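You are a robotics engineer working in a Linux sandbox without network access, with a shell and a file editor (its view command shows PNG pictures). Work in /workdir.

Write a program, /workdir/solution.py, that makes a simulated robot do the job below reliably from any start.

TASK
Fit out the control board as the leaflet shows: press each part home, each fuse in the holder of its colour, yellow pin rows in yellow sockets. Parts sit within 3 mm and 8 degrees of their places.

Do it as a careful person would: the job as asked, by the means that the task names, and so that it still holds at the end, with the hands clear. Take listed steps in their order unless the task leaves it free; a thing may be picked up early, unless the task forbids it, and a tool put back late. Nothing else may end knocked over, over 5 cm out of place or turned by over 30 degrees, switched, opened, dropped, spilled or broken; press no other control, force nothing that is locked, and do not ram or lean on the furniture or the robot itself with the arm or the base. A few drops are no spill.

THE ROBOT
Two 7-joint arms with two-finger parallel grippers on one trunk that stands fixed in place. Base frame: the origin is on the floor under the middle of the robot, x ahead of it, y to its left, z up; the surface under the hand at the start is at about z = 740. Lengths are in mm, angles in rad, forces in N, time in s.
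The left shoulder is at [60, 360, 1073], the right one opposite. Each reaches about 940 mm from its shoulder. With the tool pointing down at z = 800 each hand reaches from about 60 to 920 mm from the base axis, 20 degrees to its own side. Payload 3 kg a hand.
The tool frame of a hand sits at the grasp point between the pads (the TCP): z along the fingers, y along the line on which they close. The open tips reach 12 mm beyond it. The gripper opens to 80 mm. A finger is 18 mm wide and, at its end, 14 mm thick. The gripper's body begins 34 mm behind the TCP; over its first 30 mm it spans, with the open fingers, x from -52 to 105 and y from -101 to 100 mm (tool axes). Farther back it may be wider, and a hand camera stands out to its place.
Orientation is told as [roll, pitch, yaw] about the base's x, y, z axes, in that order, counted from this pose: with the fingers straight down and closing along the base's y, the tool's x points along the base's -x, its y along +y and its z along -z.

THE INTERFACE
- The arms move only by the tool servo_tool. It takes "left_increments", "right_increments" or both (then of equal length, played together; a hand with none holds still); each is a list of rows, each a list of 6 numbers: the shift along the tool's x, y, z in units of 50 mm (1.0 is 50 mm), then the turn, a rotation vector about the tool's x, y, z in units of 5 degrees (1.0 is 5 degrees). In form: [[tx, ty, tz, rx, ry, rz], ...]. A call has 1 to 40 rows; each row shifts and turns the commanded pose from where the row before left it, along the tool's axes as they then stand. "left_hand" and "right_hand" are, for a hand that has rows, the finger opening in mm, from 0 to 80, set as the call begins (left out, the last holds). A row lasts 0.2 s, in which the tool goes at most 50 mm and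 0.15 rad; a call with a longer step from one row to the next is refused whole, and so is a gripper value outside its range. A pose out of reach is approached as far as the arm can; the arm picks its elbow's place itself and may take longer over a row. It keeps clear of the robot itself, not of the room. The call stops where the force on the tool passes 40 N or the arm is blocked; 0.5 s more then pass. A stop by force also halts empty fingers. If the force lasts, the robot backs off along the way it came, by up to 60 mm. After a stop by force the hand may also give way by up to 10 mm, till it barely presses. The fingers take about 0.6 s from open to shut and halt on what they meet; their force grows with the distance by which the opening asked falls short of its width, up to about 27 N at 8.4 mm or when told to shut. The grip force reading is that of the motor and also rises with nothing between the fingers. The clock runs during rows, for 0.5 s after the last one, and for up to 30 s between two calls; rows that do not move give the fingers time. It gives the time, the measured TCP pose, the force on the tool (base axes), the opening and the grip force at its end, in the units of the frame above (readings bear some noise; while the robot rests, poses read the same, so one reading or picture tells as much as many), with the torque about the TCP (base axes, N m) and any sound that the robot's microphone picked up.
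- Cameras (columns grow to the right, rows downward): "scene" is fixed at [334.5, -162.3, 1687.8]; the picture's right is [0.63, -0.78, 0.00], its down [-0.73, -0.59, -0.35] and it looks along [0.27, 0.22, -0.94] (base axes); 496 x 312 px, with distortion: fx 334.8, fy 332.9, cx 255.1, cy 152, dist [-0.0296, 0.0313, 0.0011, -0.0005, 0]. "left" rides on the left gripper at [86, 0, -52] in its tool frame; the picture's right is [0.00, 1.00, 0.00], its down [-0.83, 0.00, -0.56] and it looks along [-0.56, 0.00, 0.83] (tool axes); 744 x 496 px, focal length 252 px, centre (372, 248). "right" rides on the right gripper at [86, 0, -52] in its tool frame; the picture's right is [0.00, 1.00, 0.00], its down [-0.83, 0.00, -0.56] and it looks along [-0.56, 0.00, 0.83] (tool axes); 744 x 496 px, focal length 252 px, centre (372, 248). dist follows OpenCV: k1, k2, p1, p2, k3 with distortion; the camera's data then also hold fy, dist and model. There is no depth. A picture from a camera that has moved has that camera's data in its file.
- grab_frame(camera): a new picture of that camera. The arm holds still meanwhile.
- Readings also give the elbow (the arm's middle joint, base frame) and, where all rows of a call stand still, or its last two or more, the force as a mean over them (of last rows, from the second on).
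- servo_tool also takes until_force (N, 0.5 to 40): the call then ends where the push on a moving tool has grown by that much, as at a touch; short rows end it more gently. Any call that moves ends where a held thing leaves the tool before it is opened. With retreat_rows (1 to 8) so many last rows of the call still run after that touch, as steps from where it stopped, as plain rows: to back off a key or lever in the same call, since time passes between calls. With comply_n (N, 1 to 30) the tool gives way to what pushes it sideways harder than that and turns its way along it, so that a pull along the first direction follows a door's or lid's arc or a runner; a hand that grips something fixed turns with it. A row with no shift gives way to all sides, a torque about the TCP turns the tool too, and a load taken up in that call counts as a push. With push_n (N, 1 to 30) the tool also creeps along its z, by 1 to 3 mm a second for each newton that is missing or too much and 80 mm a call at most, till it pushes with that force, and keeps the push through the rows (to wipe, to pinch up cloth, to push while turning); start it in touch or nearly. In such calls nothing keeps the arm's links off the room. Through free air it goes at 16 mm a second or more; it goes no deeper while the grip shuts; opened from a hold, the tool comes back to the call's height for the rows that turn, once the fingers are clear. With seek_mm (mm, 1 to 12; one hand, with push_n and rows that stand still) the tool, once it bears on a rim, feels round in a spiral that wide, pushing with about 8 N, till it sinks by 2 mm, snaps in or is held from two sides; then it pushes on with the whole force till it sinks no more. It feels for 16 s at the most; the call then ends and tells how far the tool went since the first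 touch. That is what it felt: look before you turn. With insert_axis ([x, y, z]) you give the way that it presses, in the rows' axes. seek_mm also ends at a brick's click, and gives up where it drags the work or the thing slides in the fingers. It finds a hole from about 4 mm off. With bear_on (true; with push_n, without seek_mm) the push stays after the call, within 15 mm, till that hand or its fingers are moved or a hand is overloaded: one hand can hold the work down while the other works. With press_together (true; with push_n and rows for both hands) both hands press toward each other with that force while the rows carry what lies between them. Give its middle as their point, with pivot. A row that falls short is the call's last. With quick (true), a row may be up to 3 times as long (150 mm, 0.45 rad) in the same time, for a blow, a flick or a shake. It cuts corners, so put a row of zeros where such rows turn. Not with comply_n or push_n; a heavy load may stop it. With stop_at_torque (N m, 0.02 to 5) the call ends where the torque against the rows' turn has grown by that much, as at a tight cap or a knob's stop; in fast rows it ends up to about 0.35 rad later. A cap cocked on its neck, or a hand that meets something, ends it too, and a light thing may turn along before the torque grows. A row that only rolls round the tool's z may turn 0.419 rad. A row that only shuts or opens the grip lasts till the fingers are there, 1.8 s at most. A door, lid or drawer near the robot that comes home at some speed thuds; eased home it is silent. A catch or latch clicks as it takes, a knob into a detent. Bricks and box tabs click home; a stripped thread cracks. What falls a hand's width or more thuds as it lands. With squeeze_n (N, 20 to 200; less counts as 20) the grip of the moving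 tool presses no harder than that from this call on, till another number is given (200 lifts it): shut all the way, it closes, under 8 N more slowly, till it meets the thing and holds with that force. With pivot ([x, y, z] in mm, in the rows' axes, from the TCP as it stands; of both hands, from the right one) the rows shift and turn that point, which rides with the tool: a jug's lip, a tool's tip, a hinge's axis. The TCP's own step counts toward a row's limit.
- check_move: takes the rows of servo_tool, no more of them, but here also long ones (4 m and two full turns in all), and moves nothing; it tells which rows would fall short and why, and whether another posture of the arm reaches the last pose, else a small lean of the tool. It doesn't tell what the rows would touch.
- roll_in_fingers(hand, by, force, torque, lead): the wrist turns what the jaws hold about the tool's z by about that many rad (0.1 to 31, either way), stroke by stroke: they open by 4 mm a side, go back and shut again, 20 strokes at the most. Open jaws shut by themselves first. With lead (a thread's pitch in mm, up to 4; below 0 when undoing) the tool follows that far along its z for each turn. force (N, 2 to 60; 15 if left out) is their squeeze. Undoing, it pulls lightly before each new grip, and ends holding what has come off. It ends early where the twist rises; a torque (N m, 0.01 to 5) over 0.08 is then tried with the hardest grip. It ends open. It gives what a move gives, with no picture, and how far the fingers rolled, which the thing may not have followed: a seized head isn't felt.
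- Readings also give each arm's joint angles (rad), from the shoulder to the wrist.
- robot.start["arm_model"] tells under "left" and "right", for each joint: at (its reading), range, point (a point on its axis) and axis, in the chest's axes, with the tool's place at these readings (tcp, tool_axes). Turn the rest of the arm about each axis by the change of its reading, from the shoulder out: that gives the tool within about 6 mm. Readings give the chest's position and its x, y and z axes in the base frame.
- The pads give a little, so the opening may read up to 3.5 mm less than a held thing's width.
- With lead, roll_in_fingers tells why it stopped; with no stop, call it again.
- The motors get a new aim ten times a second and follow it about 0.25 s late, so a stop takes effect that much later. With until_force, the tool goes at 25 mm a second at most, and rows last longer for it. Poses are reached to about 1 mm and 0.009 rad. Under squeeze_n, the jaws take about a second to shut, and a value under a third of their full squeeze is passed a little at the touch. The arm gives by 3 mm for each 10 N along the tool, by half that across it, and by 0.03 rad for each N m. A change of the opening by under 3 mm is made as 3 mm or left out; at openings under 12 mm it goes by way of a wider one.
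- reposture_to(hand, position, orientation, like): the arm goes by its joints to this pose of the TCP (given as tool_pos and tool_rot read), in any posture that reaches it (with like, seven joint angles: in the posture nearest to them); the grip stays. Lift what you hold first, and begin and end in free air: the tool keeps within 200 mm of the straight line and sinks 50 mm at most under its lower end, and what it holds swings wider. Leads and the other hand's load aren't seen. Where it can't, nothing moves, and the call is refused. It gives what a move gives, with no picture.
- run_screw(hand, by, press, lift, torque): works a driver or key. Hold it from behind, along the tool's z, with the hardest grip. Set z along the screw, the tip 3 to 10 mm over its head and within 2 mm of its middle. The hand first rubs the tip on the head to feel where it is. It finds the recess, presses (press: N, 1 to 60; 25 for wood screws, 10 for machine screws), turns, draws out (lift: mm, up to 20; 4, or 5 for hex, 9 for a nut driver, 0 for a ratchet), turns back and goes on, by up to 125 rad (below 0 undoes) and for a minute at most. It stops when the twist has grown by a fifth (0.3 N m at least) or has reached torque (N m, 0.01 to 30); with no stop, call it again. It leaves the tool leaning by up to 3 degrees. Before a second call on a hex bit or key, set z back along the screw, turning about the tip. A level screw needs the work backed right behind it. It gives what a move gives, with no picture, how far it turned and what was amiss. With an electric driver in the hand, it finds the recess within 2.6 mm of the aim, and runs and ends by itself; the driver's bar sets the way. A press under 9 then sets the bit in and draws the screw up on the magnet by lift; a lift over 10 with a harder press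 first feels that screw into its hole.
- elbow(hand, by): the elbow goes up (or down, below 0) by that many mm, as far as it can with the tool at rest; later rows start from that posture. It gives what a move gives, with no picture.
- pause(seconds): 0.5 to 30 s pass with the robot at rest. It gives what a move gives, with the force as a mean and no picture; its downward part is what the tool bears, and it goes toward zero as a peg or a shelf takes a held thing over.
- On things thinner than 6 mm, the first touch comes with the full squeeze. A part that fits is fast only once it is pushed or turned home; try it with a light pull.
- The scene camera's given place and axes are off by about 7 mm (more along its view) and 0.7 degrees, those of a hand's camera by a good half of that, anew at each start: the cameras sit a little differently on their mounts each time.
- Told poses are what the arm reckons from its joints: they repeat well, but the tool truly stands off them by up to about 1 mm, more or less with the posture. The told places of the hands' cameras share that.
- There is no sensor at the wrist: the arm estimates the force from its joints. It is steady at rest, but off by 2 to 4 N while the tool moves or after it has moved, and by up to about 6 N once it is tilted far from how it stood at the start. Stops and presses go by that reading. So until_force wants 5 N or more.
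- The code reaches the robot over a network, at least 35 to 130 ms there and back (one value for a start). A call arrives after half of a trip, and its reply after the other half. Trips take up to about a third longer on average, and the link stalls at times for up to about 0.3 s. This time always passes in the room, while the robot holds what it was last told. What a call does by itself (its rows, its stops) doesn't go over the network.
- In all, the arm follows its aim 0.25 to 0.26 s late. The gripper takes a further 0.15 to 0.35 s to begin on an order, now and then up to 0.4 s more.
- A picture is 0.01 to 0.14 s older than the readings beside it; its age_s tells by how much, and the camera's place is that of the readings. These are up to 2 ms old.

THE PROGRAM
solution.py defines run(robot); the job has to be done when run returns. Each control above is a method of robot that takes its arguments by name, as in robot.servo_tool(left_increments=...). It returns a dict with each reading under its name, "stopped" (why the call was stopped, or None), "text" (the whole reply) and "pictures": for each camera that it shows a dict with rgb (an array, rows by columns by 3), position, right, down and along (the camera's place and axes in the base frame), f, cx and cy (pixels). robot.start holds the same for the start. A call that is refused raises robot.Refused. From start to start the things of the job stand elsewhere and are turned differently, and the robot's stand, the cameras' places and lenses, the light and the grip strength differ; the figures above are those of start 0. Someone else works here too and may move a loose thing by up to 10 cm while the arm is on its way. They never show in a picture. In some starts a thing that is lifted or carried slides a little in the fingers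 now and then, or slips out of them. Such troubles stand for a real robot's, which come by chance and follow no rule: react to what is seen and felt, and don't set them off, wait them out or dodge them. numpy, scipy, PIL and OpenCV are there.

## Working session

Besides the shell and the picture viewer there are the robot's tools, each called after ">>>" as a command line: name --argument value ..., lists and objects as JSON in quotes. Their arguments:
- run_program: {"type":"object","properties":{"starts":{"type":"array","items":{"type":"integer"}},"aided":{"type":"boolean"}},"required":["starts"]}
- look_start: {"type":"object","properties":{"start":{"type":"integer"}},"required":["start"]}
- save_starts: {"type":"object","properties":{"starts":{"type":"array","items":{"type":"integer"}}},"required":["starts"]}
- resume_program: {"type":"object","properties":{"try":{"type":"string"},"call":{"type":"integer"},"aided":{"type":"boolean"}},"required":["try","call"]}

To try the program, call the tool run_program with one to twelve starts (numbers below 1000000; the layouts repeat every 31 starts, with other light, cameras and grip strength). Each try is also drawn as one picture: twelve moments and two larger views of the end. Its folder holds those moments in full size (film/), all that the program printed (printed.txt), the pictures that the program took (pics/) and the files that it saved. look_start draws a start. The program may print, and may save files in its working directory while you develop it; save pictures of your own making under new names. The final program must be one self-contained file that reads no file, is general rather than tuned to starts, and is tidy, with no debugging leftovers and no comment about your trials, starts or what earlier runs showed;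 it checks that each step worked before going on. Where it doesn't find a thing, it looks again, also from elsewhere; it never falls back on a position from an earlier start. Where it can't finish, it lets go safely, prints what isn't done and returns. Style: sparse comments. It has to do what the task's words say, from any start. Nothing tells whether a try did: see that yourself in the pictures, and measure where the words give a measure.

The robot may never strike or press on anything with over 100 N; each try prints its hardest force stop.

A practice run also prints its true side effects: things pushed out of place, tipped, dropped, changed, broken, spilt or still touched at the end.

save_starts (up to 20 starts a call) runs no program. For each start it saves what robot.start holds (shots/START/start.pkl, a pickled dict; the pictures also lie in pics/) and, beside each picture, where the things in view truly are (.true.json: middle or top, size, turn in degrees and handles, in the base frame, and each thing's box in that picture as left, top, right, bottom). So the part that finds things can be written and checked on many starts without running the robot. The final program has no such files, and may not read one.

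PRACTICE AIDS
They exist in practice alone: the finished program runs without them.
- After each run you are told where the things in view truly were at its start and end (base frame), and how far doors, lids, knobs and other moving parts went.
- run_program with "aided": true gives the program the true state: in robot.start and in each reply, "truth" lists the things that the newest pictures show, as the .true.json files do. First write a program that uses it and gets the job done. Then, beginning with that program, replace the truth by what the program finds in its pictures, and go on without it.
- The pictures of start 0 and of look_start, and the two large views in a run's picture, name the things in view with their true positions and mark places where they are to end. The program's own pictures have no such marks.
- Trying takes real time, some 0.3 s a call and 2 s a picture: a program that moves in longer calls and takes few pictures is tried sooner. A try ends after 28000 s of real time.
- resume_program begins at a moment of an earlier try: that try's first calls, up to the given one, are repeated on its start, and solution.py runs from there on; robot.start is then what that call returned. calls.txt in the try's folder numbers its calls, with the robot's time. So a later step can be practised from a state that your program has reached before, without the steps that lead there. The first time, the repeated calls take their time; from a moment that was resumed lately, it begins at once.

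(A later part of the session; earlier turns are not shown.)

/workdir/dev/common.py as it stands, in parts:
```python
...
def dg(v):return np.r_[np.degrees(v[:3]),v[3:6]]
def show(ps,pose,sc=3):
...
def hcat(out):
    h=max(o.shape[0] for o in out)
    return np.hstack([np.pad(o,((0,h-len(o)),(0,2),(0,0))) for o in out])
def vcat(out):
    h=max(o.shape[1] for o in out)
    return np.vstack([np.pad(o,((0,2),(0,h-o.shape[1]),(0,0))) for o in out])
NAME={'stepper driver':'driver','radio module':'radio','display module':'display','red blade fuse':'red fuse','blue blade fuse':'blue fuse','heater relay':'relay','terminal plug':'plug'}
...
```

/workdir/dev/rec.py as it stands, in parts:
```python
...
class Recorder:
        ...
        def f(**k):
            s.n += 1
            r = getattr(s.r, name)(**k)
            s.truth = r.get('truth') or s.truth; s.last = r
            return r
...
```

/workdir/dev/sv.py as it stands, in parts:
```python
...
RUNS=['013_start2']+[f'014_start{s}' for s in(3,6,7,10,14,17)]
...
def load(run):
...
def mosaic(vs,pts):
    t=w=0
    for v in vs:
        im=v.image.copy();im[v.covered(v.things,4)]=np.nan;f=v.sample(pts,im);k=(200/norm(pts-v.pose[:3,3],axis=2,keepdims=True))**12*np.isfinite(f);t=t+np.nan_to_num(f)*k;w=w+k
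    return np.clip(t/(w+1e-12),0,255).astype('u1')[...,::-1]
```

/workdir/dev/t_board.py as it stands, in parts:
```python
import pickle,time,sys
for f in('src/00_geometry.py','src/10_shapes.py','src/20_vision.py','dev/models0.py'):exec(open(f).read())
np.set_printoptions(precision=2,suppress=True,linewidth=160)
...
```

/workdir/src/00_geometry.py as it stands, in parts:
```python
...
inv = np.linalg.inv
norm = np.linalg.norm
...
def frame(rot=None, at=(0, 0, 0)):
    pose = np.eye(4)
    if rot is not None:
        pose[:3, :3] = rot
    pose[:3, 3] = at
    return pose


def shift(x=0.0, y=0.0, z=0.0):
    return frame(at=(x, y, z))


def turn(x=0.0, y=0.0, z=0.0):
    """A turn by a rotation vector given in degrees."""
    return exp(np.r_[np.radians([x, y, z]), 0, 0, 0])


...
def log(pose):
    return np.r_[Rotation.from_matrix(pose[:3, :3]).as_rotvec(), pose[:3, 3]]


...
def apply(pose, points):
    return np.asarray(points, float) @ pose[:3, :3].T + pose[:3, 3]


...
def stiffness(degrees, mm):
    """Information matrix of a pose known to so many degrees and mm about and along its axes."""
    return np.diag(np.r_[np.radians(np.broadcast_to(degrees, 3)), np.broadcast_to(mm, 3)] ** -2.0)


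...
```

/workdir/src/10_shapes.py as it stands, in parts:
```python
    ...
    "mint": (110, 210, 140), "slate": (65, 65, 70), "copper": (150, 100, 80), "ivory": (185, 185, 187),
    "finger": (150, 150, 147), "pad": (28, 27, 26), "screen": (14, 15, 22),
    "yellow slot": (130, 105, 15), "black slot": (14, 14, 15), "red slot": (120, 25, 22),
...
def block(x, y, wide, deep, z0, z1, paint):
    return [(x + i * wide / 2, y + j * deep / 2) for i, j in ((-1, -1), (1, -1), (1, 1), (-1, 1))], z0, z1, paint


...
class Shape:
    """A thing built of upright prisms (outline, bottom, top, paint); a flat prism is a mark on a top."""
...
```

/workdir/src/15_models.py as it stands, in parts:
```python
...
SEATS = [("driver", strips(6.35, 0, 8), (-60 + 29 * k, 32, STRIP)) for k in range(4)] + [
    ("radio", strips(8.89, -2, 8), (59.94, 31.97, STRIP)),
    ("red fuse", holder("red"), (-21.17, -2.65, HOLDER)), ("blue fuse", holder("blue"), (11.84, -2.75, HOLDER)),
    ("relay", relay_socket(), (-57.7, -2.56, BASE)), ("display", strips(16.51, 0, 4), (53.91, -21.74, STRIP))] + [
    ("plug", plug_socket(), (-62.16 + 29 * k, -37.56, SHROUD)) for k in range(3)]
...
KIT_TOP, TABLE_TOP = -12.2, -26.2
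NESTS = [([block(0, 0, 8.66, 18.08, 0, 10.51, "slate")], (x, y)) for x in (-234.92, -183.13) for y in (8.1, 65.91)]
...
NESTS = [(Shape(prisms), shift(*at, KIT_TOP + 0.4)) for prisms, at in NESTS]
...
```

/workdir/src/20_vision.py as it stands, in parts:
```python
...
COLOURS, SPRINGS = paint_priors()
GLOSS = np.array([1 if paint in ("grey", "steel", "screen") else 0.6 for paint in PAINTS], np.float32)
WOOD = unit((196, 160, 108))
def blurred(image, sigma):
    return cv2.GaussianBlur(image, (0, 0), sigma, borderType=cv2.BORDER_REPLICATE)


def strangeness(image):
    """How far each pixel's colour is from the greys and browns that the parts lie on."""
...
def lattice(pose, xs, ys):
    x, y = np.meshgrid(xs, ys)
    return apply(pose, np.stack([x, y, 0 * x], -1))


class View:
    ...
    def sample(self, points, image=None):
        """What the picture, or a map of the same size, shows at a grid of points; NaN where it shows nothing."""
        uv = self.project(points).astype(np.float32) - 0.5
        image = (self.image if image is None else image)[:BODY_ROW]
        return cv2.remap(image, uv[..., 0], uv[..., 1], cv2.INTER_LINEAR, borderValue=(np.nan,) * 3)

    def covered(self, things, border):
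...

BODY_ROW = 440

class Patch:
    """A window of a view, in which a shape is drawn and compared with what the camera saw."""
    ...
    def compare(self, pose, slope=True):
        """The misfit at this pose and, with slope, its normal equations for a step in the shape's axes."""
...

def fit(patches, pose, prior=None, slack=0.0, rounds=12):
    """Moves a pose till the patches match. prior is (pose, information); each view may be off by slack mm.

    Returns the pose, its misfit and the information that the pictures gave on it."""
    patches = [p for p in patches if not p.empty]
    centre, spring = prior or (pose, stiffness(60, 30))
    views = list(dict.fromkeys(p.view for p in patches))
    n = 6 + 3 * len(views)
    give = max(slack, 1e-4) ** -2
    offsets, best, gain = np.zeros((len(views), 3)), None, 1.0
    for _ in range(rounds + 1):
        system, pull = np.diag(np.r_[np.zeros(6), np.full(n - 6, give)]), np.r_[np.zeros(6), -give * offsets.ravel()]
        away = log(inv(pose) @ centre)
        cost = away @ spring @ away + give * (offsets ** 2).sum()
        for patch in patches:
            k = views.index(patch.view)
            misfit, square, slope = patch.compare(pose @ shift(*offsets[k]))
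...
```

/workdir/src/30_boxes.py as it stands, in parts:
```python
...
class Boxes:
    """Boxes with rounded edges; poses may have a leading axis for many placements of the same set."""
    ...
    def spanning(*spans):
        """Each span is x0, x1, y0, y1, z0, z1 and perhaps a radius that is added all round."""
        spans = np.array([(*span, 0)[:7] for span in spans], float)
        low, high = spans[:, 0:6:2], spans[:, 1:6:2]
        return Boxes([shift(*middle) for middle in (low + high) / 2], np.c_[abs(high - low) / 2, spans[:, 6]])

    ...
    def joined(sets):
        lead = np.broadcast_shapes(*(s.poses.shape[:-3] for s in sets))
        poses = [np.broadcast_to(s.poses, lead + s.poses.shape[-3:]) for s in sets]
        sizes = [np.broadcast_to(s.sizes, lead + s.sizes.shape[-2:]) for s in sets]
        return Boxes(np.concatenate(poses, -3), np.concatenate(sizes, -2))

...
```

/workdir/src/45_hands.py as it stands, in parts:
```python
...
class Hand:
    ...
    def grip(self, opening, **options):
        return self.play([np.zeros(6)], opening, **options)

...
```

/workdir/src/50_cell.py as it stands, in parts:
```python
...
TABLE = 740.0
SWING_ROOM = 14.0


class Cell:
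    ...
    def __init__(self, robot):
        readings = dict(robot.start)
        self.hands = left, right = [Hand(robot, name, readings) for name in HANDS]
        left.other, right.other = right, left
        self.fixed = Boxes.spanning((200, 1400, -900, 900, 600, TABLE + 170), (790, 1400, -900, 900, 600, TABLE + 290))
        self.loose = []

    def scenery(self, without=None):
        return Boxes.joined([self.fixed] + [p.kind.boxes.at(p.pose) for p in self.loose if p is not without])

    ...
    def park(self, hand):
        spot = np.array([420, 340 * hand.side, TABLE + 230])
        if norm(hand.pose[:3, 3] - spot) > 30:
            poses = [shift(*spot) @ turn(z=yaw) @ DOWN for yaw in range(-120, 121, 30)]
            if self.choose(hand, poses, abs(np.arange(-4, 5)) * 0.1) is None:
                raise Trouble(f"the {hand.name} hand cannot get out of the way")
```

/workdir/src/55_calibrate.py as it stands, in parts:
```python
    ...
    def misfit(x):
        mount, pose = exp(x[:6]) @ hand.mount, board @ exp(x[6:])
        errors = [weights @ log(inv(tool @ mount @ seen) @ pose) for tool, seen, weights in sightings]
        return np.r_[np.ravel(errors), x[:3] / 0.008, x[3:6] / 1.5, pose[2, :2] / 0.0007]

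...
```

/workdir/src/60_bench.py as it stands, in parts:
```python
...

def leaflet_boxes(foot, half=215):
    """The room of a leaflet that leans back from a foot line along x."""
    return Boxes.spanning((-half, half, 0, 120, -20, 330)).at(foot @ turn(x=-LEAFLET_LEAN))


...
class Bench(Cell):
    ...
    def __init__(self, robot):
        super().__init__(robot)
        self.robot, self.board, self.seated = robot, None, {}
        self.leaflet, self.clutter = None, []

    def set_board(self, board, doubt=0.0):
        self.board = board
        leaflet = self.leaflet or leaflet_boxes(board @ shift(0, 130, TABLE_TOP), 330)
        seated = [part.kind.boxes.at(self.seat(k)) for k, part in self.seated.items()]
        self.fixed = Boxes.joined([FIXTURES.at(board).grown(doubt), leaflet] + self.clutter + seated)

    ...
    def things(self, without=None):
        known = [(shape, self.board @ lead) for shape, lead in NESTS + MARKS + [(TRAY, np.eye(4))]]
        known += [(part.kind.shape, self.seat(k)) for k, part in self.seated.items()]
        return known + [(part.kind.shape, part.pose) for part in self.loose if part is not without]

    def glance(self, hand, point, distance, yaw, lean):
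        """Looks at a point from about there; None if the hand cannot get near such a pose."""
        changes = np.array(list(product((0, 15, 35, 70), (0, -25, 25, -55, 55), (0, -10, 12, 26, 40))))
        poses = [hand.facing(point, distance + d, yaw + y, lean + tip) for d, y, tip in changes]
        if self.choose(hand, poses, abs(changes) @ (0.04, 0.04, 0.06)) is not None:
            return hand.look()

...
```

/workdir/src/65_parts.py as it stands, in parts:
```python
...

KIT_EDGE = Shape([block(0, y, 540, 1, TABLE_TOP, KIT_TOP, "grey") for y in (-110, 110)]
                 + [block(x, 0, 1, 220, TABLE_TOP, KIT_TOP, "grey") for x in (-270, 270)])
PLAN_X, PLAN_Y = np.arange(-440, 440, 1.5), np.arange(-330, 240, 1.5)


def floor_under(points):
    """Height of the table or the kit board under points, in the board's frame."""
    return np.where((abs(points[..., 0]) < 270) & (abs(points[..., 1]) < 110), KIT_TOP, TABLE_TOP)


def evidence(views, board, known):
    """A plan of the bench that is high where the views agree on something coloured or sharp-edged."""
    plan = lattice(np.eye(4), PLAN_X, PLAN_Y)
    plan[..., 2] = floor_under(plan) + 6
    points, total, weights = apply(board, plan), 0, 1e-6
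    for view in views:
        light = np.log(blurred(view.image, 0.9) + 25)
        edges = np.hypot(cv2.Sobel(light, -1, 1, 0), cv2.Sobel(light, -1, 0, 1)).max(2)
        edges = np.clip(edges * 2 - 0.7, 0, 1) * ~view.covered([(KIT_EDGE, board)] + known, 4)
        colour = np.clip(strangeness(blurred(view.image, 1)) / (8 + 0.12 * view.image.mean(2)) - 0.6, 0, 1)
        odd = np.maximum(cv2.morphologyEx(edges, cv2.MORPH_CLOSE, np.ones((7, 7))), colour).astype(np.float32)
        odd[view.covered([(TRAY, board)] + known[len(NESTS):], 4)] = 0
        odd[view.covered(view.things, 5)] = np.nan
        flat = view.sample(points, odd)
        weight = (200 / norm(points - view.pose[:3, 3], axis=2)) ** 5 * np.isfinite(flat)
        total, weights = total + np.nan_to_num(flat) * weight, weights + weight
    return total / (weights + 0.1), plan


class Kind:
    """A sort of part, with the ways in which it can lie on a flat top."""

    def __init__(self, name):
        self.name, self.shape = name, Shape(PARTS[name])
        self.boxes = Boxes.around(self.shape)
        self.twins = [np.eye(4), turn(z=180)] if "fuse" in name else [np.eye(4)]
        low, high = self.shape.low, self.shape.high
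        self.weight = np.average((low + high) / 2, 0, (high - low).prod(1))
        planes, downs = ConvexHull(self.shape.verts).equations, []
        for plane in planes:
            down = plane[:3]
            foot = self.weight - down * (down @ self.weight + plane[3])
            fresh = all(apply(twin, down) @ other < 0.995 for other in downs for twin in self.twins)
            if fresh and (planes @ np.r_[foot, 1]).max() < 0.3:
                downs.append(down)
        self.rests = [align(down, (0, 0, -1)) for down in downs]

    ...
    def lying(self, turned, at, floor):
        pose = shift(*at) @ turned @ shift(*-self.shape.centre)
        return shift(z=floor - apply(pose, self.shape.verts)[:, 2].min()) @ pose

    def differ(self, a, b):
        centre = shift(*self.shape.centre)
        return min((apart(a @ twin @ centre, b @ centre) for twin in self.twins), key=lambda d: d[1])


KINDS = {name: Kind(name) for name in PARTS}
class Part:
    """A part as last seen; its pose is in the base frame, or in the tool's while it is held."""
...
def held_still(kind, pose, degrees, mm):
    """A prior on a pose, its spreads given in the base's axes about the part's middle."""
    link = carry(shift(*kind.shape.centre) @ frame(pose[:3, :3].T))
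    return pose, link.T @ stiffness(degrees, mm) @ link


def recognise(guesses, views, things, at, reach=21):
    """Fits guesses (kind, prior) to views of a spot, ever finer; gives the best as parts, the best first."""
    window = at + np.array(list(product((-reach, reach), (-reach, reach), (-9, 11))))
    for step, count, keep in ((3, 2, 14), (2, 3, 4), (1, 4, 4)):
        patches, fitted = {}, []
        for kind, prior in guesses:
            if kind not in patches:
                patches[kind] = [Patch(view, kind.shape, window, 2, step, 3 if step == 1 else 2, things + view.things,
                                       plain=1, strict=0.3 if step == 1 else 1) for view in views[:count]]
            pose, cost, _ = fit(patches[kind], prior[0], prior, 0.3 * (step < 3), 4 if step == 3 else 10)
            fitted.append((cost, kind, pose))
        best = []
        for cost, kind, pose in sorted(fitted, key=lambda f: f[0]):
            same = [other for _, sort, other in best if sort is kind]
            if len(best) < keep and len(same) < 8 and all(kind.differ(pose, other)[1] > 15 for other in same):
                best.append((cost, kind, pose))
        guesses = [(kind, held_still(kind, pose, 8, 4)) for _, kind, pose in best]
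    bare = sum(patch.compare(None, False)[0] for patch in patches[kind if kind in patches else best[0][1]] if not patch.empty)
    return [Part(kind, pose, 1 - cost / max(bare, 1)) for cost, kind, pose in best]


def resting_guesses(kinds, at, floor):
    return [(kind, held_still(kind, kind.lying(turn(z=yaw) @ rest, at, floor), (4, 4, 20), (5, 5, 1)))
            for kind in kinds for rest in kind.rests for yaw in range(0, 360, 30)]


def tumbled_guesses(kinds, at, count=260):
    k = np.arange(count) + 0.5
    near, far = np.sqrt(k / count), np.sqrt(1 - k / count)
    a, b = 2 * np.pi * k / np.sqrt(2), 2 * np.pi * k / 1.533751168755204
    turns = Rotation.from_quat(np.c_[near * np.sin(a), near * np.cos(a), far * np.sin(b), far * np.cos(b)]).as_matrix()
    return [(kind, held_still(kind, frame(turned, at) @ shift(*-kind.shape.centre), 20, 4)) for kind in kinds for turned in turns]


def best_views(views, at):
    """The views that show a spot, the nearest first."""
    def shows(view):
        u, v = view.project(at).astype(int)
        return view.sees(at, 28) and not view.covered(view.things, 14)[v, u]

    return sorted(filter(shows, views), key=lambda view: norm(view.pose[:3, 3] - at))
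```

View /workdir/v/a.png

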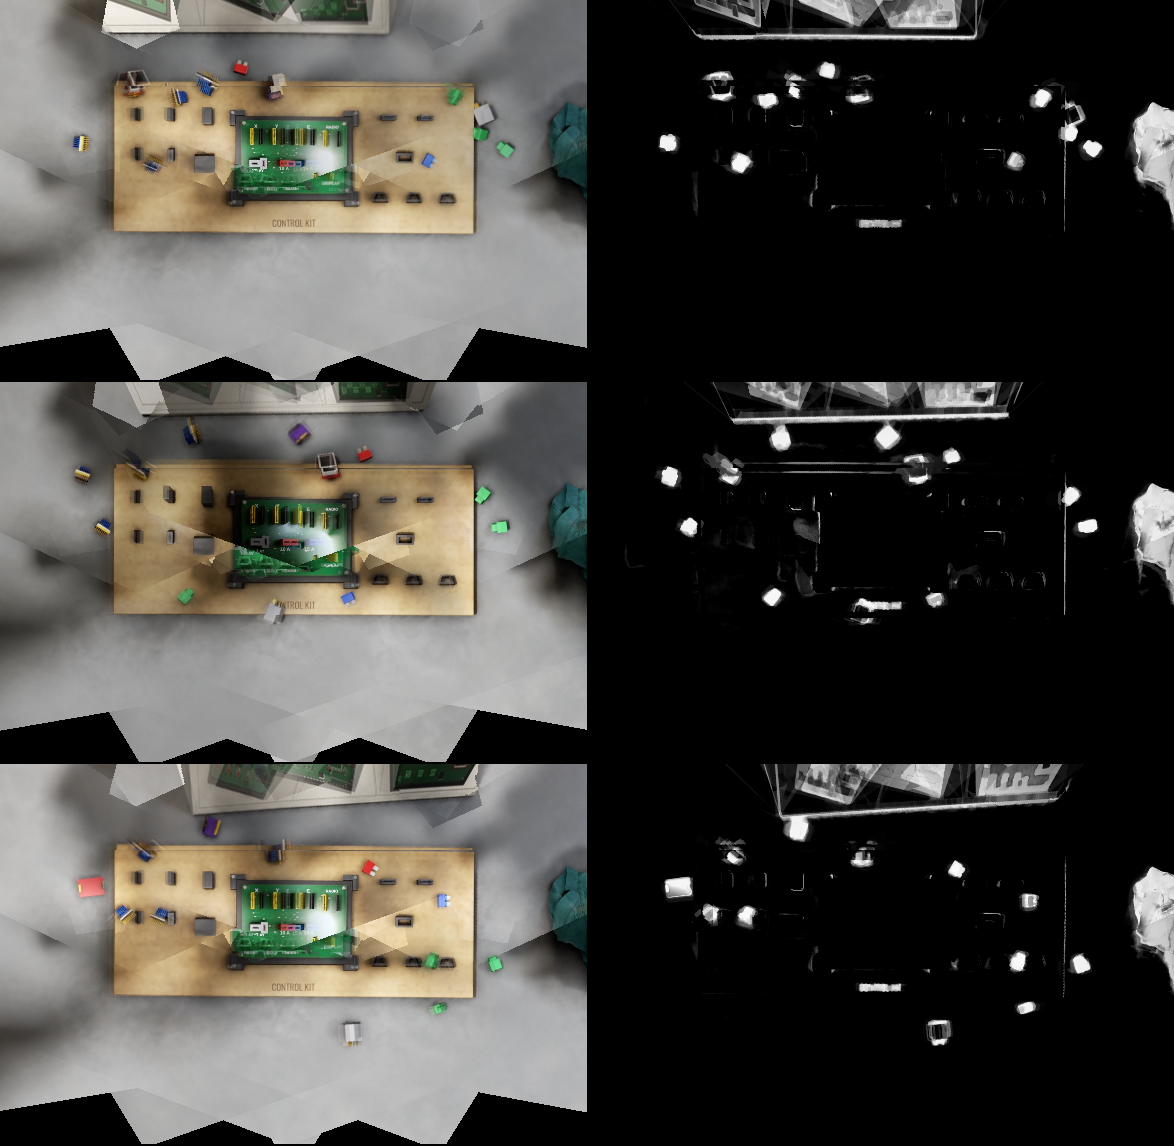

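```bash
cd /workdir && export OMP_NUM_THREADS=1 && python3 - <<'EOF'
p='src/20_vision.py';t=open(p).read()
t=t.replace('''    centre, spring = prior or (pose, stiffness(60, 30))
''','''    centre, spring = prior[0], prior[1] * ECHO
''').replace("give = max(slack, 1e-4) ** -2","give = ECHO * max(slack, 1e-3) ** -2").replace("def fit(patches, pose, prior=None,","def fit(patches, pose, prior,")
t=t.replace("BODY_ROW = 440","BODY_ROW = 440  # below this row a hand camera sees its own gripper\nECHO = 16  # neighbouring pixels err alike, so about this many count as one")
t=t.replace('("grey", "steel", "screen")','("grey", "steel", "screen", "wood")')
open(p,'w').write(t)
p='src/10_shapes.py';t=open(p).read()
t=t.replace('"screen": (14, 15, 22),','"screen": (14, 15, 22), "wood": (175, 140, 90),');open(p,'w').write(t)
p='src/65_parts.py';t=open(p).read()
a=t.index('def recognise');b=t.index('def resting_guesses')
t=t[:a]+'''def part_patches(kind, views, things, points, step, border=2):
    patches = [Patch(view, kind.shape, points, border, step, 3 if step == 1 else 2, things + view.things, plain=1,
                     strict=0.3 if step == 1 else 1) for view in views]
    return [patch for patch in patches if not patch.empty]


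def bare_misfit(patches):
    return max(sum(patch.compare(None, False)[0] for patch in patches), 1)


def recognise(guesses, views, things, at, reach=23):
    """Fits guesses (kind, prior) to views of a spot, ever finer; gives the best as parts, the best first."""
    window = at + np.array(list(product((-reach, reach), (-reach, reach), (-9, 11))))
    best = [(0, kind, prior[0], prior) for kind, prior in guesses]
    for step, count, keep in ((3, 2, 12), (2, 3, 3), (1, 3, 6)):
        patches = {kind: part_patches(kind, views[:count], things, window, step) for kind in {guess[1] for guess in best}}
        fitted, best = [], best
        for _, kind, pose, prior in best:
            pose, cost, _ = fit(patches[kind], pose, prior, 0.4 * (step < 3), 4 if step == 3 else 10)
            fitted.append((cost, kind, pose, prior))
        best = []
        for cost, kind, pose, prior in sorted(fitted, key=lambda guess: guess[0]):
            same = [other for _, sort, other, _ in best if sort is kind]
            if len(best) < keep and len(same) < 8 and all(kind.differ(pose, other)[1] > 15 for other in same):
                best.append((cost, kind, pose, prior))
    bare = bare_misfit(patches[best[0][1]])
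    return [Part(kind, pose, 1 - cost / bare) for cost, kind, pose, _ in best]


def refine(part, views, things, prior, slack=0.4, steps=(2, 1)):
    """The part as some views show it, starting from the pose of the prior."""
    pose = prior[0]
    for step in steps:
        patches = part_patches(part.kind, views, things, apply(pose, part.kind.shape.verts), step, 4 + 4 * step)
        pose = fit(patches, pose, prior, slack)[0]
    return Part(part.kind, pose, 1 - fit(patches, pose, (pose, stiffness(0.01, 0.01)), slack, 3)[1] / bare_misfit(patches))


def right_way_round(part, views, things):
    """The part or its half turn, whichever the views favour, and by what share of the misfit."""
    kind = part.kind
    patches = part_patches(kind, views, things, apply(part.pose, kind.shape.verts), 1, 6)
    poses = part.pose, part.pose @ turn(z=180)
    costs = [fit(patches, pose, held_still(kind, pose, 1, 0.4), 0.3, 5)[1] for pose in poses]
    return Part(kind, poses[np.argmin(costs)], part.gain), abs(costs[0] - costs[1]) / max(min(costs), 1)


'''+t[b:]
t=t.replace("fitted, best = [], best","fitted = []").replace("(4, 4, 20), (5, 5, 1)))","(0.7, 0.7, 25), (6, 6, 0.25)))").replace("shift(*-kind.shape.centre), 20, 4))","shift(*-kind.shape.centre), 25, 6))").replace("count=260","count=220")
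t=t.replace('''for x in (-270, 270)])
''','''for x in (-270, 270)]
                 + [block(0, -95, 64, 12, KIT_TOP, KIT_TOP, "grey")])
''').replace('KIT_EDGE','KIT_LINES').replace('\n                 + [block','\n                  + [block')
t+='''

def kit_piece(board, at):
    """The bit of the kit board whose edge may hide something at a spot."""
    x, y, _ = apply(inv(board), at)
    (x0, x1), (y0, y1) = np.clip((x - 50, x + 50), -270, 270), np.clip((y - 50, y + 50), -110, 110)
    if abs(max(abs(x) - 270, abs(y) - 110)) > 35:
        return []
    return [(Shape([block((x0 + x1) / 2, (y0 + y1) / 2, x1 - x0, y1 - y0, TABLE_TOP, KIT_TOP - 0.5, "wood")]), board)]


HUES = {"red": (-25, 12), "green": (95, 165), "blue": (205, 243), "purple": (243, 300)}
TELLTALES = {"driver": "blue", "blue fuse": "blue", "red fuse": "red", "display": "red", "radio": "purple", "plug": "green"}


def colours_at(views, at, things):
    """The square millimetres of each telling hue near a spot, in the view that shows most of it."""
    points, areas = lattice(shift(*at), np.arange(-15, 16), np.arange(-15, 16)), dict.fromkeys(HUES, 0)
    for view in views:
        image = blurred(view.image, 0.8)
        image[view.covered(things + view.things, 1)] = 0
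        hue, saturation, light = cv2.cvtColor(np.nan_to_num(view.sample(points, image)), cv2.COLOR_RGB2HSV).T
        for name, (low, high) in HUES.items():
            strong = (saturation > 0.3) & (saturation * light > 12)
            areas[name] = max(areas[name], np.count_nonzero(strong & ((hue - low) % 360 < high - low)))
    return areas


def find_leaflet(signs):
    """The foot of the leaflet in the board's frame: the longest line in a plan of evidence that has clear table before it."""
    best, step = (0, None), PLAN_X[1] - PLAN_X[0]
    for yaw in np.arange(-20, 20.1, 0.5):
        along = lattice(turn(z=yaw), PLAN_X, np.arange(60, 260, step))
        cells = ((along[..., :2] - (PLAN_X[0], PLAN_Y[0])) / step).astype(np.float32)
        turned = cv2.remap(signs, cells[..., 0], cells[..., 1], cv2.INTER_LINEAR)
        line = cv2.blur(turned[6:] - turned[:-6], (int(420 / step), 3), borderType=cv2.BORDER_CONSTANT)
        _, top, _, (u, v) = cv2.minMaxLoc(line)
        if top > best[0]:
            best = top, shift(*along[v + 6, u, :2], TABLE_TOP) @ turn(z=yaw) @ shift(y=2)
    return best[1] if best[0] > 0.3 else None


def find_heaps(signs):
    """Where the plan shows things much larger than a part, and the room to leave them, in the board's frame."""
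    solid = cv2.morphologyEx((signs > 0.4).astype(np.uint8), cv2.MORPH_OPEN, np.ones((9, 9)))
    _, labels, stats, _ = cv2.connectedComponentsWithStats(solid)
    large, spans = np.flatnonzero(stats[:, 4] > 1800)[1:], []
    for u, v, wide, deep, _ in stats[large]:
        x0, x1 = PLAN_X[u] - 250 * (u == 0), PLAN_X[u + wide - 1] + 250 * (u + wide == len(PLAN_X))
        y0, y1 = PLAN_Y[v], PLAN_Y[v + deep - 1]
        spans += [(x0 + 10, x1 - 10, y0, y1, TABLE_TOP, TABLE_TOP + 30)]
        spans += [(x0 + 60, x1 - 60, y0 - 20, y1 + 20, TABLE_TOP, TABLE_TOP + 140)] * int(x1 - x0 > 150)
    return cv2.dilate(np.isin(labels, large).astype(np.uint8), np.ones((17, 17))) > 0, spans


def peaks(signs, plan, least):
    """Spots where the evidence is thickest, the strongest first."""
    signs, spots = blurred(signs, 4), []
    while signs.max() > least and len(spots) < 30:
        v, u = np.unravel_index(signs.argmax(), signs.shape)
        spots.append((plan[v, u], signs[v, u]))
        cv2.circle(signs, (int(u), int(v)), 13, 0, -1)
    return spots
'''
t=t.replace("return total / (weights + 0.1), plan","return (total / (weights + 0.1)).astype(np.float32), plan")
open(p,'w').write(t)
EOF
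cat > dev/t1.py <<'EOF'
exec(open('/workdir/dev/sv.py').read())
for r in RUNS:
    b,vs,cl=load(r);t0=time.time();E,plan=evidence(vs,b.board,b.things());t1=time.time();F=find_leaflet(E)
    t=[t for t in b.all if 'leaflet' in t['name']][0];T=inv(b.board)@shift(*t['centre'][:2],740)@turn(z=t['yaw'])@shift(y=-96.5)
    q=apply(inv(F),plan);E[(q[...,1]>-8)&(abs(q[...,0])<215+q[...,1])]=0;m,sp=find_heaps(E);E[m]=0
    print(r,'t %.1f %.1f'%(t1-t0,time.time()-t1),dg(log(inv(T)@F))[2:5],np.array(sp)[:1,:4])
    C=np.array([apply(inv(b.board),t['centre']) for t in b.truth]);out=[]
    for s,e in peaks(E,plan,.12):
        d=norm(C[:,:2]-s[:2],axis=1);out.append('%.2f:%s%d'%(e,NAME[b.truth[d.argmin()]['name']][:3],d.min()) if d.min()<20 else '%.2f(%d,%d)'%(e,*s[:2]))
    print('    ',*out)
EOF
python3 dev/t1.py
```

```text
013_start2 t 0.6 0.1 [ 0.37  1.98 -0.2 ] [[390.5 679.  -67.5  81. ]]
     0.90:dri1 0.85:dri0 0.85:plu0 0.83:plu2 0.83:plu4 0.81:red4 0.81:dri2 0.65:blu3 0.61:dri5 0.59:rad8 0.53:dis15 0.50:dis16 0.44:dri15 0.35:rel15 0.32:rel12 0.31(439,-87) 0.30(-258,123) 0.22:dri18 0.22:rad19 0.20(224,81) 0.20:dri18 0.20(304,73) 0.19:plu18 0.19(-227,-16) 0.19:plu17 0.19:dri18 0.17(-257,96) 0.17:plu15 0.16(-150,90) 0.14(-53,93)
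014_start3 t 0.5 0.1 [ 0.32  3.96 -1.68] [[387.5 679.  -70.5  79.5]]
     0.90:dri1 0.89:plu1 0.88:dri1 0.87:dri5 0.85:plu1 0.84:dri1 0.84:dis11 0.81:dis10 0.80:dis18 0.79:red4 0.78:blu2 0.68:rad7 0.57:dri13 0.57:plu4 0.50:rel11 0.50(-26,112) 0.44:dri18 0.44(14,111) 0.43(148,105) 0.40:rad13 0.37:dri18 0.34:plu18 0.34:plu19 0.33:dri19 0.33(-245,139) 0.32:dri18 0.31:rel13 0.30(439,-88) 0.29(2,136) 0.29(-45,111)
014_start6 t 0.5 0.1 [ 0.2   0.95 -0.03] [[390.5 679.  -58.5  82.5]]
     0.91:rad2 0.90:dri1 0.86:dri1 0.84:plu2 0.83:dri1 0.83:plu3 0.82:plu3 0.76:red3 0.64:blu2 0.62:dri7 0.57:dis14 0.48:dis17 0.45:dri12 0.41:rad17 0.41(439,-81) 0.41(-149,174) 0.34(38,123) 0.31(29,157) 0.31(0,139) 0.31:dri18 0.29:rel17 0.29:rad18 0.26:plu16 0.26:plu15 0.24(-117,18) 0.23(-246,124) 0.22:dri19 0.22:dis16 0.21:dri16 0.21(20,139)
014_start7 t 0.5 0.1 [ 0.04  1.07 -0.48] [[386. 679. -63.  81.]]
     0.88:dri0 0.88:dri2 0.82:rad6 0.81:dri3 0.81:plu1 0.79:dri3 0.78:red3 0.70:plu3 0.70:plu2 0.61:dis13 0.60:dis14 0.52:rel13 0.46:rel13 0.44(130,78) 0.43:rad14 0.43:blu6 0.38:rad16 0.36:dri18 0.33(439,-82) 0.32(-150,108) 0.31:plu18 0.28:dri19 0.25(151,54) 0.25(-144,49) 0.23(-218,165) 0.22:dri19 0.22(-21,156) 0.22:red19 0.21:dri19 0.21:dri18
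014_start10 t 0.6 0.2 [ 0.51 -1.48  0.4 ] [[390.5 679.  -75.   81. ]]
     0.91:rad3 0.88:dis5 0.85:plu1 0.85:plu1 0.81:dri2 0.80:red2 0.70:plu1 0.66:dis14 0.65:dri2 0.63:blu2 0.61:dri5 0.58:dri8 0.47:rel12 0.40:rel15 0.34(-288,40) 0.34:dis16 0.33(-143,141) 0.30(439,-94) 0.29:rad17 0.23:dri17 0.23:dri12 0.23:rel19 0.21(-134,123) 0.21(-282,67) 0.20(-113,123) 0.20:rel18 0.19:rad17 0.19:dri17 0.18:dri13 0.17(196,-73)
014_start14 t 0.6 0.2 [ 0.01  1.3  -0.35] [[389.  679.  -66.   82.5]]
     0.87:plu0 0.87:dri1 0.85:dri0 0.84:dri0 0.81:red1 0.77:plu4 0.74:dis13 0.73:plu2 0.67:dis15 0.57:rad10 0.52:rel11 0.47:dis16 0.44:blu2 0.42:rad10 0.36:dri4 0.35(439,-87) 0.30:dri15 0.30:dis12 0.28:rel11 0.25:plu14 0.22:rel18 0.21(-2,121) 0.20(172,58) 0.18:dri18 0.18(-219,51) 0.18:plu19 0.17:plu16 0.17:plu18 0.17:dri18 0.16(-131,45)
014_start17 t 0.6 0.2 [-0.25  1.38 -0.46] [[386.  679.  -67.5  81. ]]
     0.92:rad0 0.88:dri1 0.85:plu1 0.84:dri4 0.84:dri4 0.83:plu1 0.83:blu1 0.81:dis10 0.80:red4 0.79:plu2 0.77:dis12 0.77:dri1 0.72:dis17 0.69:dri15 0.52:rel11 0.48(28,109) 0.47(149,136) 0.45(439,-90) 0.40(-227,120) 0.37(76,103) 0.36:rad19 0.36:dri17 0.35(49,130) 0.33:dri17 0.32:rel13 0.31:rad19 0.30:rad19 0.29(-180,112) 0.27(29,129) 0.27(-207,139)
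```

```bash
cd /workdir && export OMP_NUM_THREADS=1 && python3 - <<'EOF'
p='src/65_parts.py';t=open(p).read()
a=t.index('def evidence');b=t.index('class Kind')
t=t[:a]+'''HUES = {"red": (-25, 12), "green": (95, 165), "blue": (205, 243), "purple": (243, 300)}
TELLTALES = {"driver": "blue", "blue fuse": "blue", "red fuse": "red", "display": "red", "radio": "purple",
             "plug": "green", "relay": "any"}


def evidence(views, board, known, xs=PLAN_X, ys=PLAN_Y):
    """Plans of the bench, high where the views agree on each hue or on anything coloured or sharp-edged; and their grid."""
    plan = lattice(np.eye(4), xs, ys)
    plan[..., 2] = floor_under(plan) + 6
    points, total, weights = apply(board, plan), 0, 1e-6
    for view in views:
        image = blurred(view.image, 0.9)
        light = np.log(image + 25)
        edges = np.hypot(cv2.Sobel(light, -1, 1, 0), cv2.Sobel(light, -1, 0, 1)).max(2)
        edges = np.clip(edges * 2 - 0.7, 0, 1) * ~view.covered([(KIT_LINES, board)] + known, 4)
        colour = np.clip(strangeness(image) / (8 + 0.12 * image.mean(2)) - 0.6, 0, 1)
        hue, saturation, light = np.moveaxis(cv2.cvtColor(image, cv2.COLOR_RGB2HSV), 2, 0)
        strong = (saturation > 0.27) & (saturation * light > 12)
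        layers = [strong & ((hue - low) % 360 < high - low) for low, high in HUES.values()]
        layers.append(np.maximum(cv2.morphologyEx(edges, cv2.MORPH_CLOSE, np.ones((7, 7))), colour))
        blank = np.where(view.covered(view.things, 5), np.nan, ~view.covered(known[len(NESTS):], 4))
        flat = np.dstack([view.sample(points, (layer * blank).astype(np.float32)) for layer in layers])
        weight = (200 / norm(points - view.pose[:3, 3], axis=2)) ** 5 * np.isfinite(flat[..., 0])
        total, weights = total + np.nan_to_num(flat) * weight[..., None], weights + weight
    return dict(zip([*HUES, "any"], np.moveaxis(total, 2, 0).astype(np.float32) / np.float32(weights + 0.1))), plan


def thickest(signs, plan, start, radius):
    """Climbs from a spot to the middle of the evidence round it; gives that and the area of evidence there."""
    for _ in range(8):
        weight = signs * (norm(plan[..., :2] - start[:2], axis=2) < radius)
        start = (np.tensordot(weight, plan, 2) + 1e-3 * start) / (weight.sum() + 1e-3)
    return start, weight.sum() * (plan[0, 1, 0] - plan[0, 0, 0]) ** 2


'''+t[b:]
a=t.index('\nHUES = {',t.index('def kit_piece'));b=t.index('def find_leaflet')
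t=t[:a]+'\n'+t[b:]
t=t.replace('''        planes, downs = ConvexHull''','''        self.hue, self.badge = TELLTALES[name], np.array([0, 0, BADGES[name]])
        planes, downs = ConvexHull''')
t=t.replace('''"relay": "any"}
''','''"relay": "any"}
BADGES = {"driver": 10, "blue fuse": 6, "red fuse": 6, "display": 3, "radio": 3, "plug": 4, "relay": 9}  # heights of the hues
''')
t=t.replace("pose = shift(*at) @ turned @ shift(*-self.shape.centre)","pose = shift(*at) @ turned @ shift(*-self.badge)").replace("frame(turned, at) @ shift(*-kind.shape.centre)","frame(turned, at) @ shift(*-kind.badge)")
t=t.replace('''def resting_guesses(kinds, at, floor):''','''def resting_guesses(kind, at, floor):''').replace("for kind in kinds for rest in","for rest in").replace("def tumbled_guesses(kinds,","def tumbled_guesses(kind,").replace("for kind in kinds for turned in","for turned in")
t=t.replace("spots.append((plan[v, u], signs[v, u]))","spots.append(plan[v, u])").replace("len(spots) < 30","len(spots) < 12")
open(p,'w').write(t)
EOF
cat > src/70_finder.py <<'EOF'


class Finder(Bench):
    """Finds the loose parts and how they lie."""

    def missing(self):
        """The kinds of which not all parts are accounted for."""
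        known = [part.kind.name for part in self.loose + list(self.seated.values()) + [h.held for h in self.hands] if part]
        wanted = [name for name, _, _ in SEATS]
        return [kind for name, kind in KINDS.items() if known.count(name) < wanted.count(name)]

    def chart(self, views):
        """Plans of what is not yet explained; notes the leaflet and large things on the way."""
        signs, plan = evidence(views, self.board, self.things())
        foot = find_leaflet(signs["any"]) if self.foot is None else inv(self.board) @ self.foot
        paper = np.zeros(plan.shape[:2], bool)
        if foot is not None:
            self.foot, across = self.board @ foot, apply(inv(foot), plan)
            paper = (across[..., 1] > -8) & (abs(across[..., 0]) < 215 + across[..., 1])
        heaps, spans = find_heaps(signs["any"] * ~paper)
        if self.clutter is None:
            self.clutter = [Boxes.spanning(*spans).at(self.board)] if spans else []
        self.set_board(self.board)
        return {hue: layer * ~(paper | heaps) for hue, layer in signs.items()}, plan

    def close_views(self, at):
        """Two near views of a spot, from different sides."""
        views = []
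        for hand in sorted(self.hands, key=lambda hand: hand.side * (self.board[1, 3] - at[1])):
            self.clear_away(hand.other, at)
            if hand.width < 70 and not hand.held:
                hand.grip(80)
            views += filter(None, [self.glance(hand, at, 105, yaw, 26) for yaw in (-45, 45)])
            if len(views) > 1:
                break
        return views

    def identify(self, kinds, views, at):
        """The part of one of these kinds that some views show at a spot, if any."""
        spot, things, guesses, places = apply(inv(self.board), at), self.things(), [], []
        signs, plan = evidence(views[:2], self.board, things, *(np.arange(-45, 45, 1.5) + spot[:2, None]))
        for kind in kinds:
            place, area = thickest(signs[kind.hue], plan, spot, kind.shape.radius + 3)
            if area > 15:
                floors = set(floor_under(place + np.array(list(product((-9, 9), (-9, 9), (0,))))))
                places.append((area, apply(self.board, (*place[:2], np.mean(list(floors)) + 8))))
                guesses += tumbled_guesses(kind, places[-1][1])
                for floor in floors:
                    guesses += resting_guesses(kind, places[-1][1], self.board[2, 3] + floor)
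        if guesses:
            at = max(places, key=lambda place: place[0])[1]
            things += kit_piece(self.board, at)
            part = right_way_round(recognise(guesses, views, things, at)[0], views, things)[0]
            return part if part.gain > (0.02 if part.kind.hue == "any" else 0.08) else None

    def search(self, views):
        """Looks closely at whatever the views hint at, coloured things first, till all parts are found."""
        tried = []
        for hues, least in ((list(HUES), 0.1), (list(HUES), 0.06), (["any"], 0.25), (["any"], 0.13)):
            if not self.missing():
                break
            signs, plan = self.chart(views)
            self.unknown = [apply(self.board, spot) for spot in peaks(signs["any"], plan, 0.45)]
            spots = [(hue, apply(self.board, thickest(signs[hue], plan, spot, 17)[0]))
                     for hue in hues for spot in peaks(signs[hue], plan, least)]
            for hue, at in sorted(spots, key=lambda spot: spot[1][1] * (len(hues) > 1)):
                kinds = [kind for kind in self.missing() if hue in (kind.hue, "any")]
                near = [part.middle for part in self.loose if hue in (part.kind.hue, "any")]
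                near += [place for sort, place in tried if sort == hue]
                if kinds and all(norm((at - place)[:2]) > 12 for place in near):
                    tried.append((hue, at))
                    close = self.close_views(at)
                    views = views + close
                    part = self.identify(kinds, best_views(close, at) + best_views(views[:-len(close) or None], at), at)
                    if part:
                        self.loose.append(part)
                        self.unknown = [place for place in self.unknown if norm((place - part.middle)[:2]) > 22]
        self.unknown = []
EOF
python3 - <<'EOF'
p='/workdir/src/60_bench.py';t=open(p).read()
t=t.replace("self.leaflet, self.clutter = None, []","self.foot, self.clutter = None, None")
t=t.replace('''        leaflet = self.leaflet or leaflet_boxes(board @ shift(0, 130, TABLE_TOP), 330)
''','''        leaflet = leaflet_boxes(board @ shift(0, 130, TABLE_TOP), 330) if self.foot is None else leaflet_boxes(self.foot)
        clutter = [UNCHARTED.at(board)] if self.clutter is None else self.clutter
''').replace("leaflet] + self.clutter + seated","leaflet] + clutter + seated")
t=t.replace('''

def leaflet_boxes''','''UNCHARTED = Boxes.spanning(*((side * 410, side * 700, -200, 200, TABLE_TOP, TABLE_TOP + 110) for side in (-1, 1)))


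def leaflet_boxes''')
t=t.replace('''        """Looks at a point from about there''','''        """Looks at a point from about there''')
open(p,'w').write(t)
p='/workdir/src/50_cell.py';t=open(p).read()
t=t.replace("        self.loose = []\n","        self.loose, self.unknown = [], []\n")
t=t.replace('''        return Boxes.joined([self.fixed] + [p.kind.boxes.at(p.pose) for p in self.loose if p is not without])''','''        return Boxes.joined([self.fixed] + [part.kind.boxes.at(part.pose) for part in self.loose if part is not without]
                            + [LUMP.at(shift(*at)) for at in self.unknown])''')
t=t.replace("SWING_ROOM = 14.0\n","SWING_ROOM = 14.0\nLUMP = Boxes.spanning((-16, 16, -16, 16, -6, 20))\n")
t+='''
    def clear_away(self, hand, at):
        """Parks a hand if it might be in the way of work at a spot."""
        if (hand.pose[1, 3] - at[1]) * hand.side < 330 or hand.pose[2, 3] < TABLE + 100:
            self.park(hand)
'''
open(p,'w').write(t)
EOF
cat > dev/t_search.py <<'EOF'
exec(open('/workdir/dev/sv.py').read())
def err(P,t):
    M=P.pose;tilt=np.degrees(np.arccos(M[2,2]));yaw=np.degrees(np.arctan2(M[1,0],M[0,0]));m=180 if 'fuse' in P.kind.name else 360
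    return norm(P.middle-t['centre']),abs(tilt-t['tilt']),abs((yaw-t['yaw']+m/2)%m-m/2)*(abs(M[2,0])<.9)
def one(r):
    b,vs,cl=load(r);log_=[];t0=time.time()
    def close(at):
        log_.append(at);return [v for v in cl if norm(np.array(v.t['centre'])-at)<25][:2]
    b.close_views=close;b.search(vs);s=f'{r} looks {len(log_)} missing {[k.name for k in b.missing()]} {time.time()-t0:.0f}s';out=[]
    for P in b.loose:
        t=min((t for t in b.truth if NAME[t['name']]==P.kind.name),key=lambda t:norm(P.middle-t['centre']));e=err(P,t);out.append((P.kind.name,P.pose,P.gain,e,t))
        if e[0]>2.2 or max(e[1:])>4:s+=f"\n   {P.kind.name} {t['centre']} tilt {t['tilt']} gain {P.gain:.2f} err {np.array(e)} {P.middle-t['centre']}"
    print(s,flush=True);return out
if __name__=='__main__':
    with Pool(2) as p:res=p.map(one,RUNS,1)
    pickle.dump(res,open('dev/poses.pkl','wb'))
    for n in KINDS:print(n,np.percentile([o[2] for r in res for o in r if o[0]==n],[0,25,50,100]),np.median([o[3] for r in res for o in r if o[0]==n],0))
EOF
time python3 dev/t_search.py
```

```text
013_start2 looks 22 missing ['driver', 'radio'] 184s
   relay [725.0, -274.0, 748.0] tilt 90 gain 0.16 err [326.2   20.12 139.13] [-23.63 324.75  19.77]
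014_start3 looks 24 missing ['driver', 'radio'] 202s
   plug [597.0, -110.0, 760.0] tilt 90 gain 0.18 err [171.84  22.6    8.9 ] [156.32  71.03   7.02]
   relay [598.0, 72.0, 762.0] tilt 90 gain 0.27 err [263.13   0.8   33.52] [259.13 -43.42 -14.24]
014_start6 looks 14 missing [] 153s
   radio [813.0, -99.0, 747.0] tilt 180 gain 0.49 err [2.39 0.98 0.81] [-1.74 -0.45  1.57]
   driver [756.0, 136.0, 761.0] tilt 105 gain 0.17 err [15.82  5.58 91.32] [  6.03   5.79 -13.43]
   plug [722.0, -373.0, 746.0] tilt 90 gain 0.08 err [227.66   1.87   0.  ] [-80.27 212.38  16.81]
   relay [551.0, -62.0, 762.0] tilt 90 gain 0.16 err [483.57  26.09 112.26] [  58.47 -479.82  -13.92]
014_start7 looks 12 missing [] 158s
   display [763.0, -70.0, 762.0] tilt 2 gain 0.62 err [2.33 0.2  0.63] [ 1.09 -0.02 -2.06]
   plug [575.0, -35.0, 751.0] tilt 180 gain 0.58 err [2.51 1.88 0.62] [ 0.06 -0.45 -2.47]
   relay [762.0, -238.0, 751.0] tilt 90 gain 0.13 err [317.11  18.43  13.01] [ -6.91 316.82  11.64]
014_start10 looks 23 missing ['driver', 'red fuse'] 176s
   radio [796.0, 184.0, 747.0] tilt 180 gain 0.32 err [1.22 7.27 2.66] [ 0.85 -0.19  0.86]
   relay [490.0, -27.0, 748.0] tilt 90 gain 0.15 err [383.59  23.78   0.  ] [ 114.97 -365.96    0.35]
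014_start14 looks 24 missing ['radio', 'red fuse'] 189s
   relay [561.0, -49.0, 762.0] tilt 90 gain 0.22 err [130.75  89.42 119.78] [95.23 89.16  8.81]
Still running in the background as job /tmp/bash_jobs.1000/716a1a5e68b3 (pid 4047).
```

```bash
cd /workdir && export OMP_NUM_THREADS=1; kill -- -$(cat /tmp/bash_jobs.1000/716a1a5e68b3/pid) 2>/dev/null; cat > dev/t1.py <<'EOF'
exec(open('/workdir/dev/sv.py').read())
out=[]
for r in (RUNS[0],RUNS[1],RUNS[4]):
    b,vs,cl=load(r);S,plan=b.chart(vs)
    im=np.dstack([S['blue']+S['purple'],S['green'],S['red']+S['purple']])
    out.append(np.hstack([mosaic(vs,apply(b.board,plan-(0,0,6))),np.clip(im*255+S['any'][...,None]*50,0,255).astype('u1')])[::-1][:300])
cv2.imwrite('v/a.png',vcat(out))
EOF
python3 dev/t1.py
```

```text
(no output)
```

View /workdir/v/a.png

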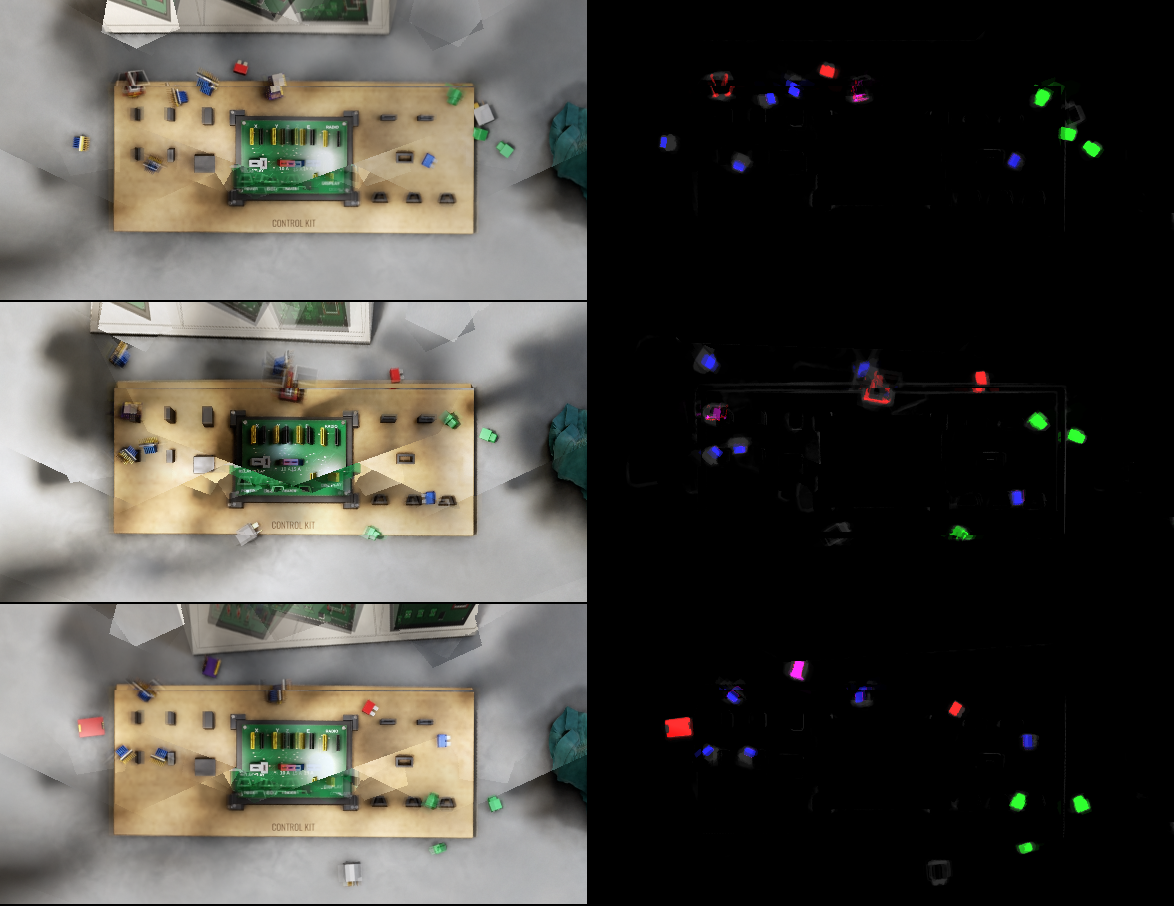

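```bash
cd /workdir && export OMP_NUM_THREADS=1 && cat > dev/t1.py <<'EOF'
exec(open('/workdir/dev/t_search.py').read().split('def one')[0])
def one(job):
    r,c=job;b,vs,cl=load(r);t=min(b.truth,key=lambda t:norm(np.array(t['centre'][:2])-c));c=np.array(t['centre'],float);k=KINDS[NAME[t['name']]]
    V=[v for v in cl if norm(np.array(v.t['centre'])-c)<5][:2]+best_views(vs,c);th=b.things()+kit_piece(b.board,c);t0=time.time();keep=[]
    old=recognise
    def spy(g,views,things,at):
        res=old(g,views,things,at);keep.append((len(g),at,res));return res
    globals()['recognise']=spy;P=b.identify([k],V,c);globals()['recognise']=old;n,at,res=keep[0]
    print(r,k.name,t['tilt'],n,at-c,'%.1fs'%(time.time()-t0),[('%.2f'%p.gain,np.round(err(p,t)).tolist()) for p in res])
    return show(part_patches(k,V[:3],th,at+np.array(list(product((-23,23),(-23,23),(-9,11)))),1),res[0].pose,1)
jobs=[(RUNS[0],(762,-2)),(RUNS[0],(770,100)),(RUNS[1],(598,72)),(RUNS[2],(756,136)),(RUNS[4],(664,260)),(RUNS[4],(740,-110))]
for r in(RUNS[0],RUNS[4]):print([(t['name'][:3],t['centre'][:2]) for t in load(r)[0].truth if t['name'][:3] in('rad','ste','red')])
with Pool(2) as p:o=p.map(one,jobs,1)
cv2.imwrite('v/a.png',vcat([hcat(o[:3]),hcat(o[3:])]))
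EOF
python3 dev/t1.py
```

```text
[('ste', [744.0, 181.0]), ('ste', [760.0, 137.0]), ('ste', [648.0, 220.0]), ('ste', [678.0, 329.0]), ('rad', [754.0, 43.0]), ('red', [791.0, 89.0])]
[('ste', [757.0, 279.0]), ('ste', [664.0, 260.0]), ('ste', [667.0, 317.0]), ('ste', [753.0, 88.0]), ('rad', [796.0, 184.0]), ('red', [737.0, -55.0])]
013_start2 red fuse 87 268 [-4.9   0.95  5.93] 4.5s [('0.82', [1.0, 2.0, 0.0]), ('0.63', [4.0, 79.0, 9.0]), ('0.62', [5.0, 65.0, 18.0])]
014_start3 relay 90 364 [ 3.54 -2.39 -6.68] 7.9s [('-0.00', [15.0, 0.0, 1.0]), ('-0.01', [15.0, 0.0, 179.0]), ('-0.04', [4.0, 41.0, 104.0])]
014_start10 driver 105 292 [ 7.31 -2.1   0.75] 12.7s [('0.28', [1.0, 0.0, 0.0]), ('0.28', [1.0, 1.0, 0.0]), ('0.07', [4.0, 0.0, 40.0])]
013_start2 radio 0 352 [-6.32 -0.79  0.93] 10.3s [('-0.07', [5.0, 20.0, 7.0]), ('-0.12', [9.0, 39.0, 171.0]), ('-0.15', [8.0, 72.0, 1.0])]
014_start6 driver 105 364 [13.79  1.27 -5.52] 9.3s [('0.20', [11.0, 22.0, 89.0]), ('0.16', [8.0, 21.0, 92.0])]
014_start10 red fuse 87 268 [-0.9   3.38  5.75] 7.9s [('0.06', [1.0, 3.0, 0.0]), ('-0.02', [7.0, 3.0, 0.0]), ('-0.03', [2.0, 22.0, 2.0])]
```

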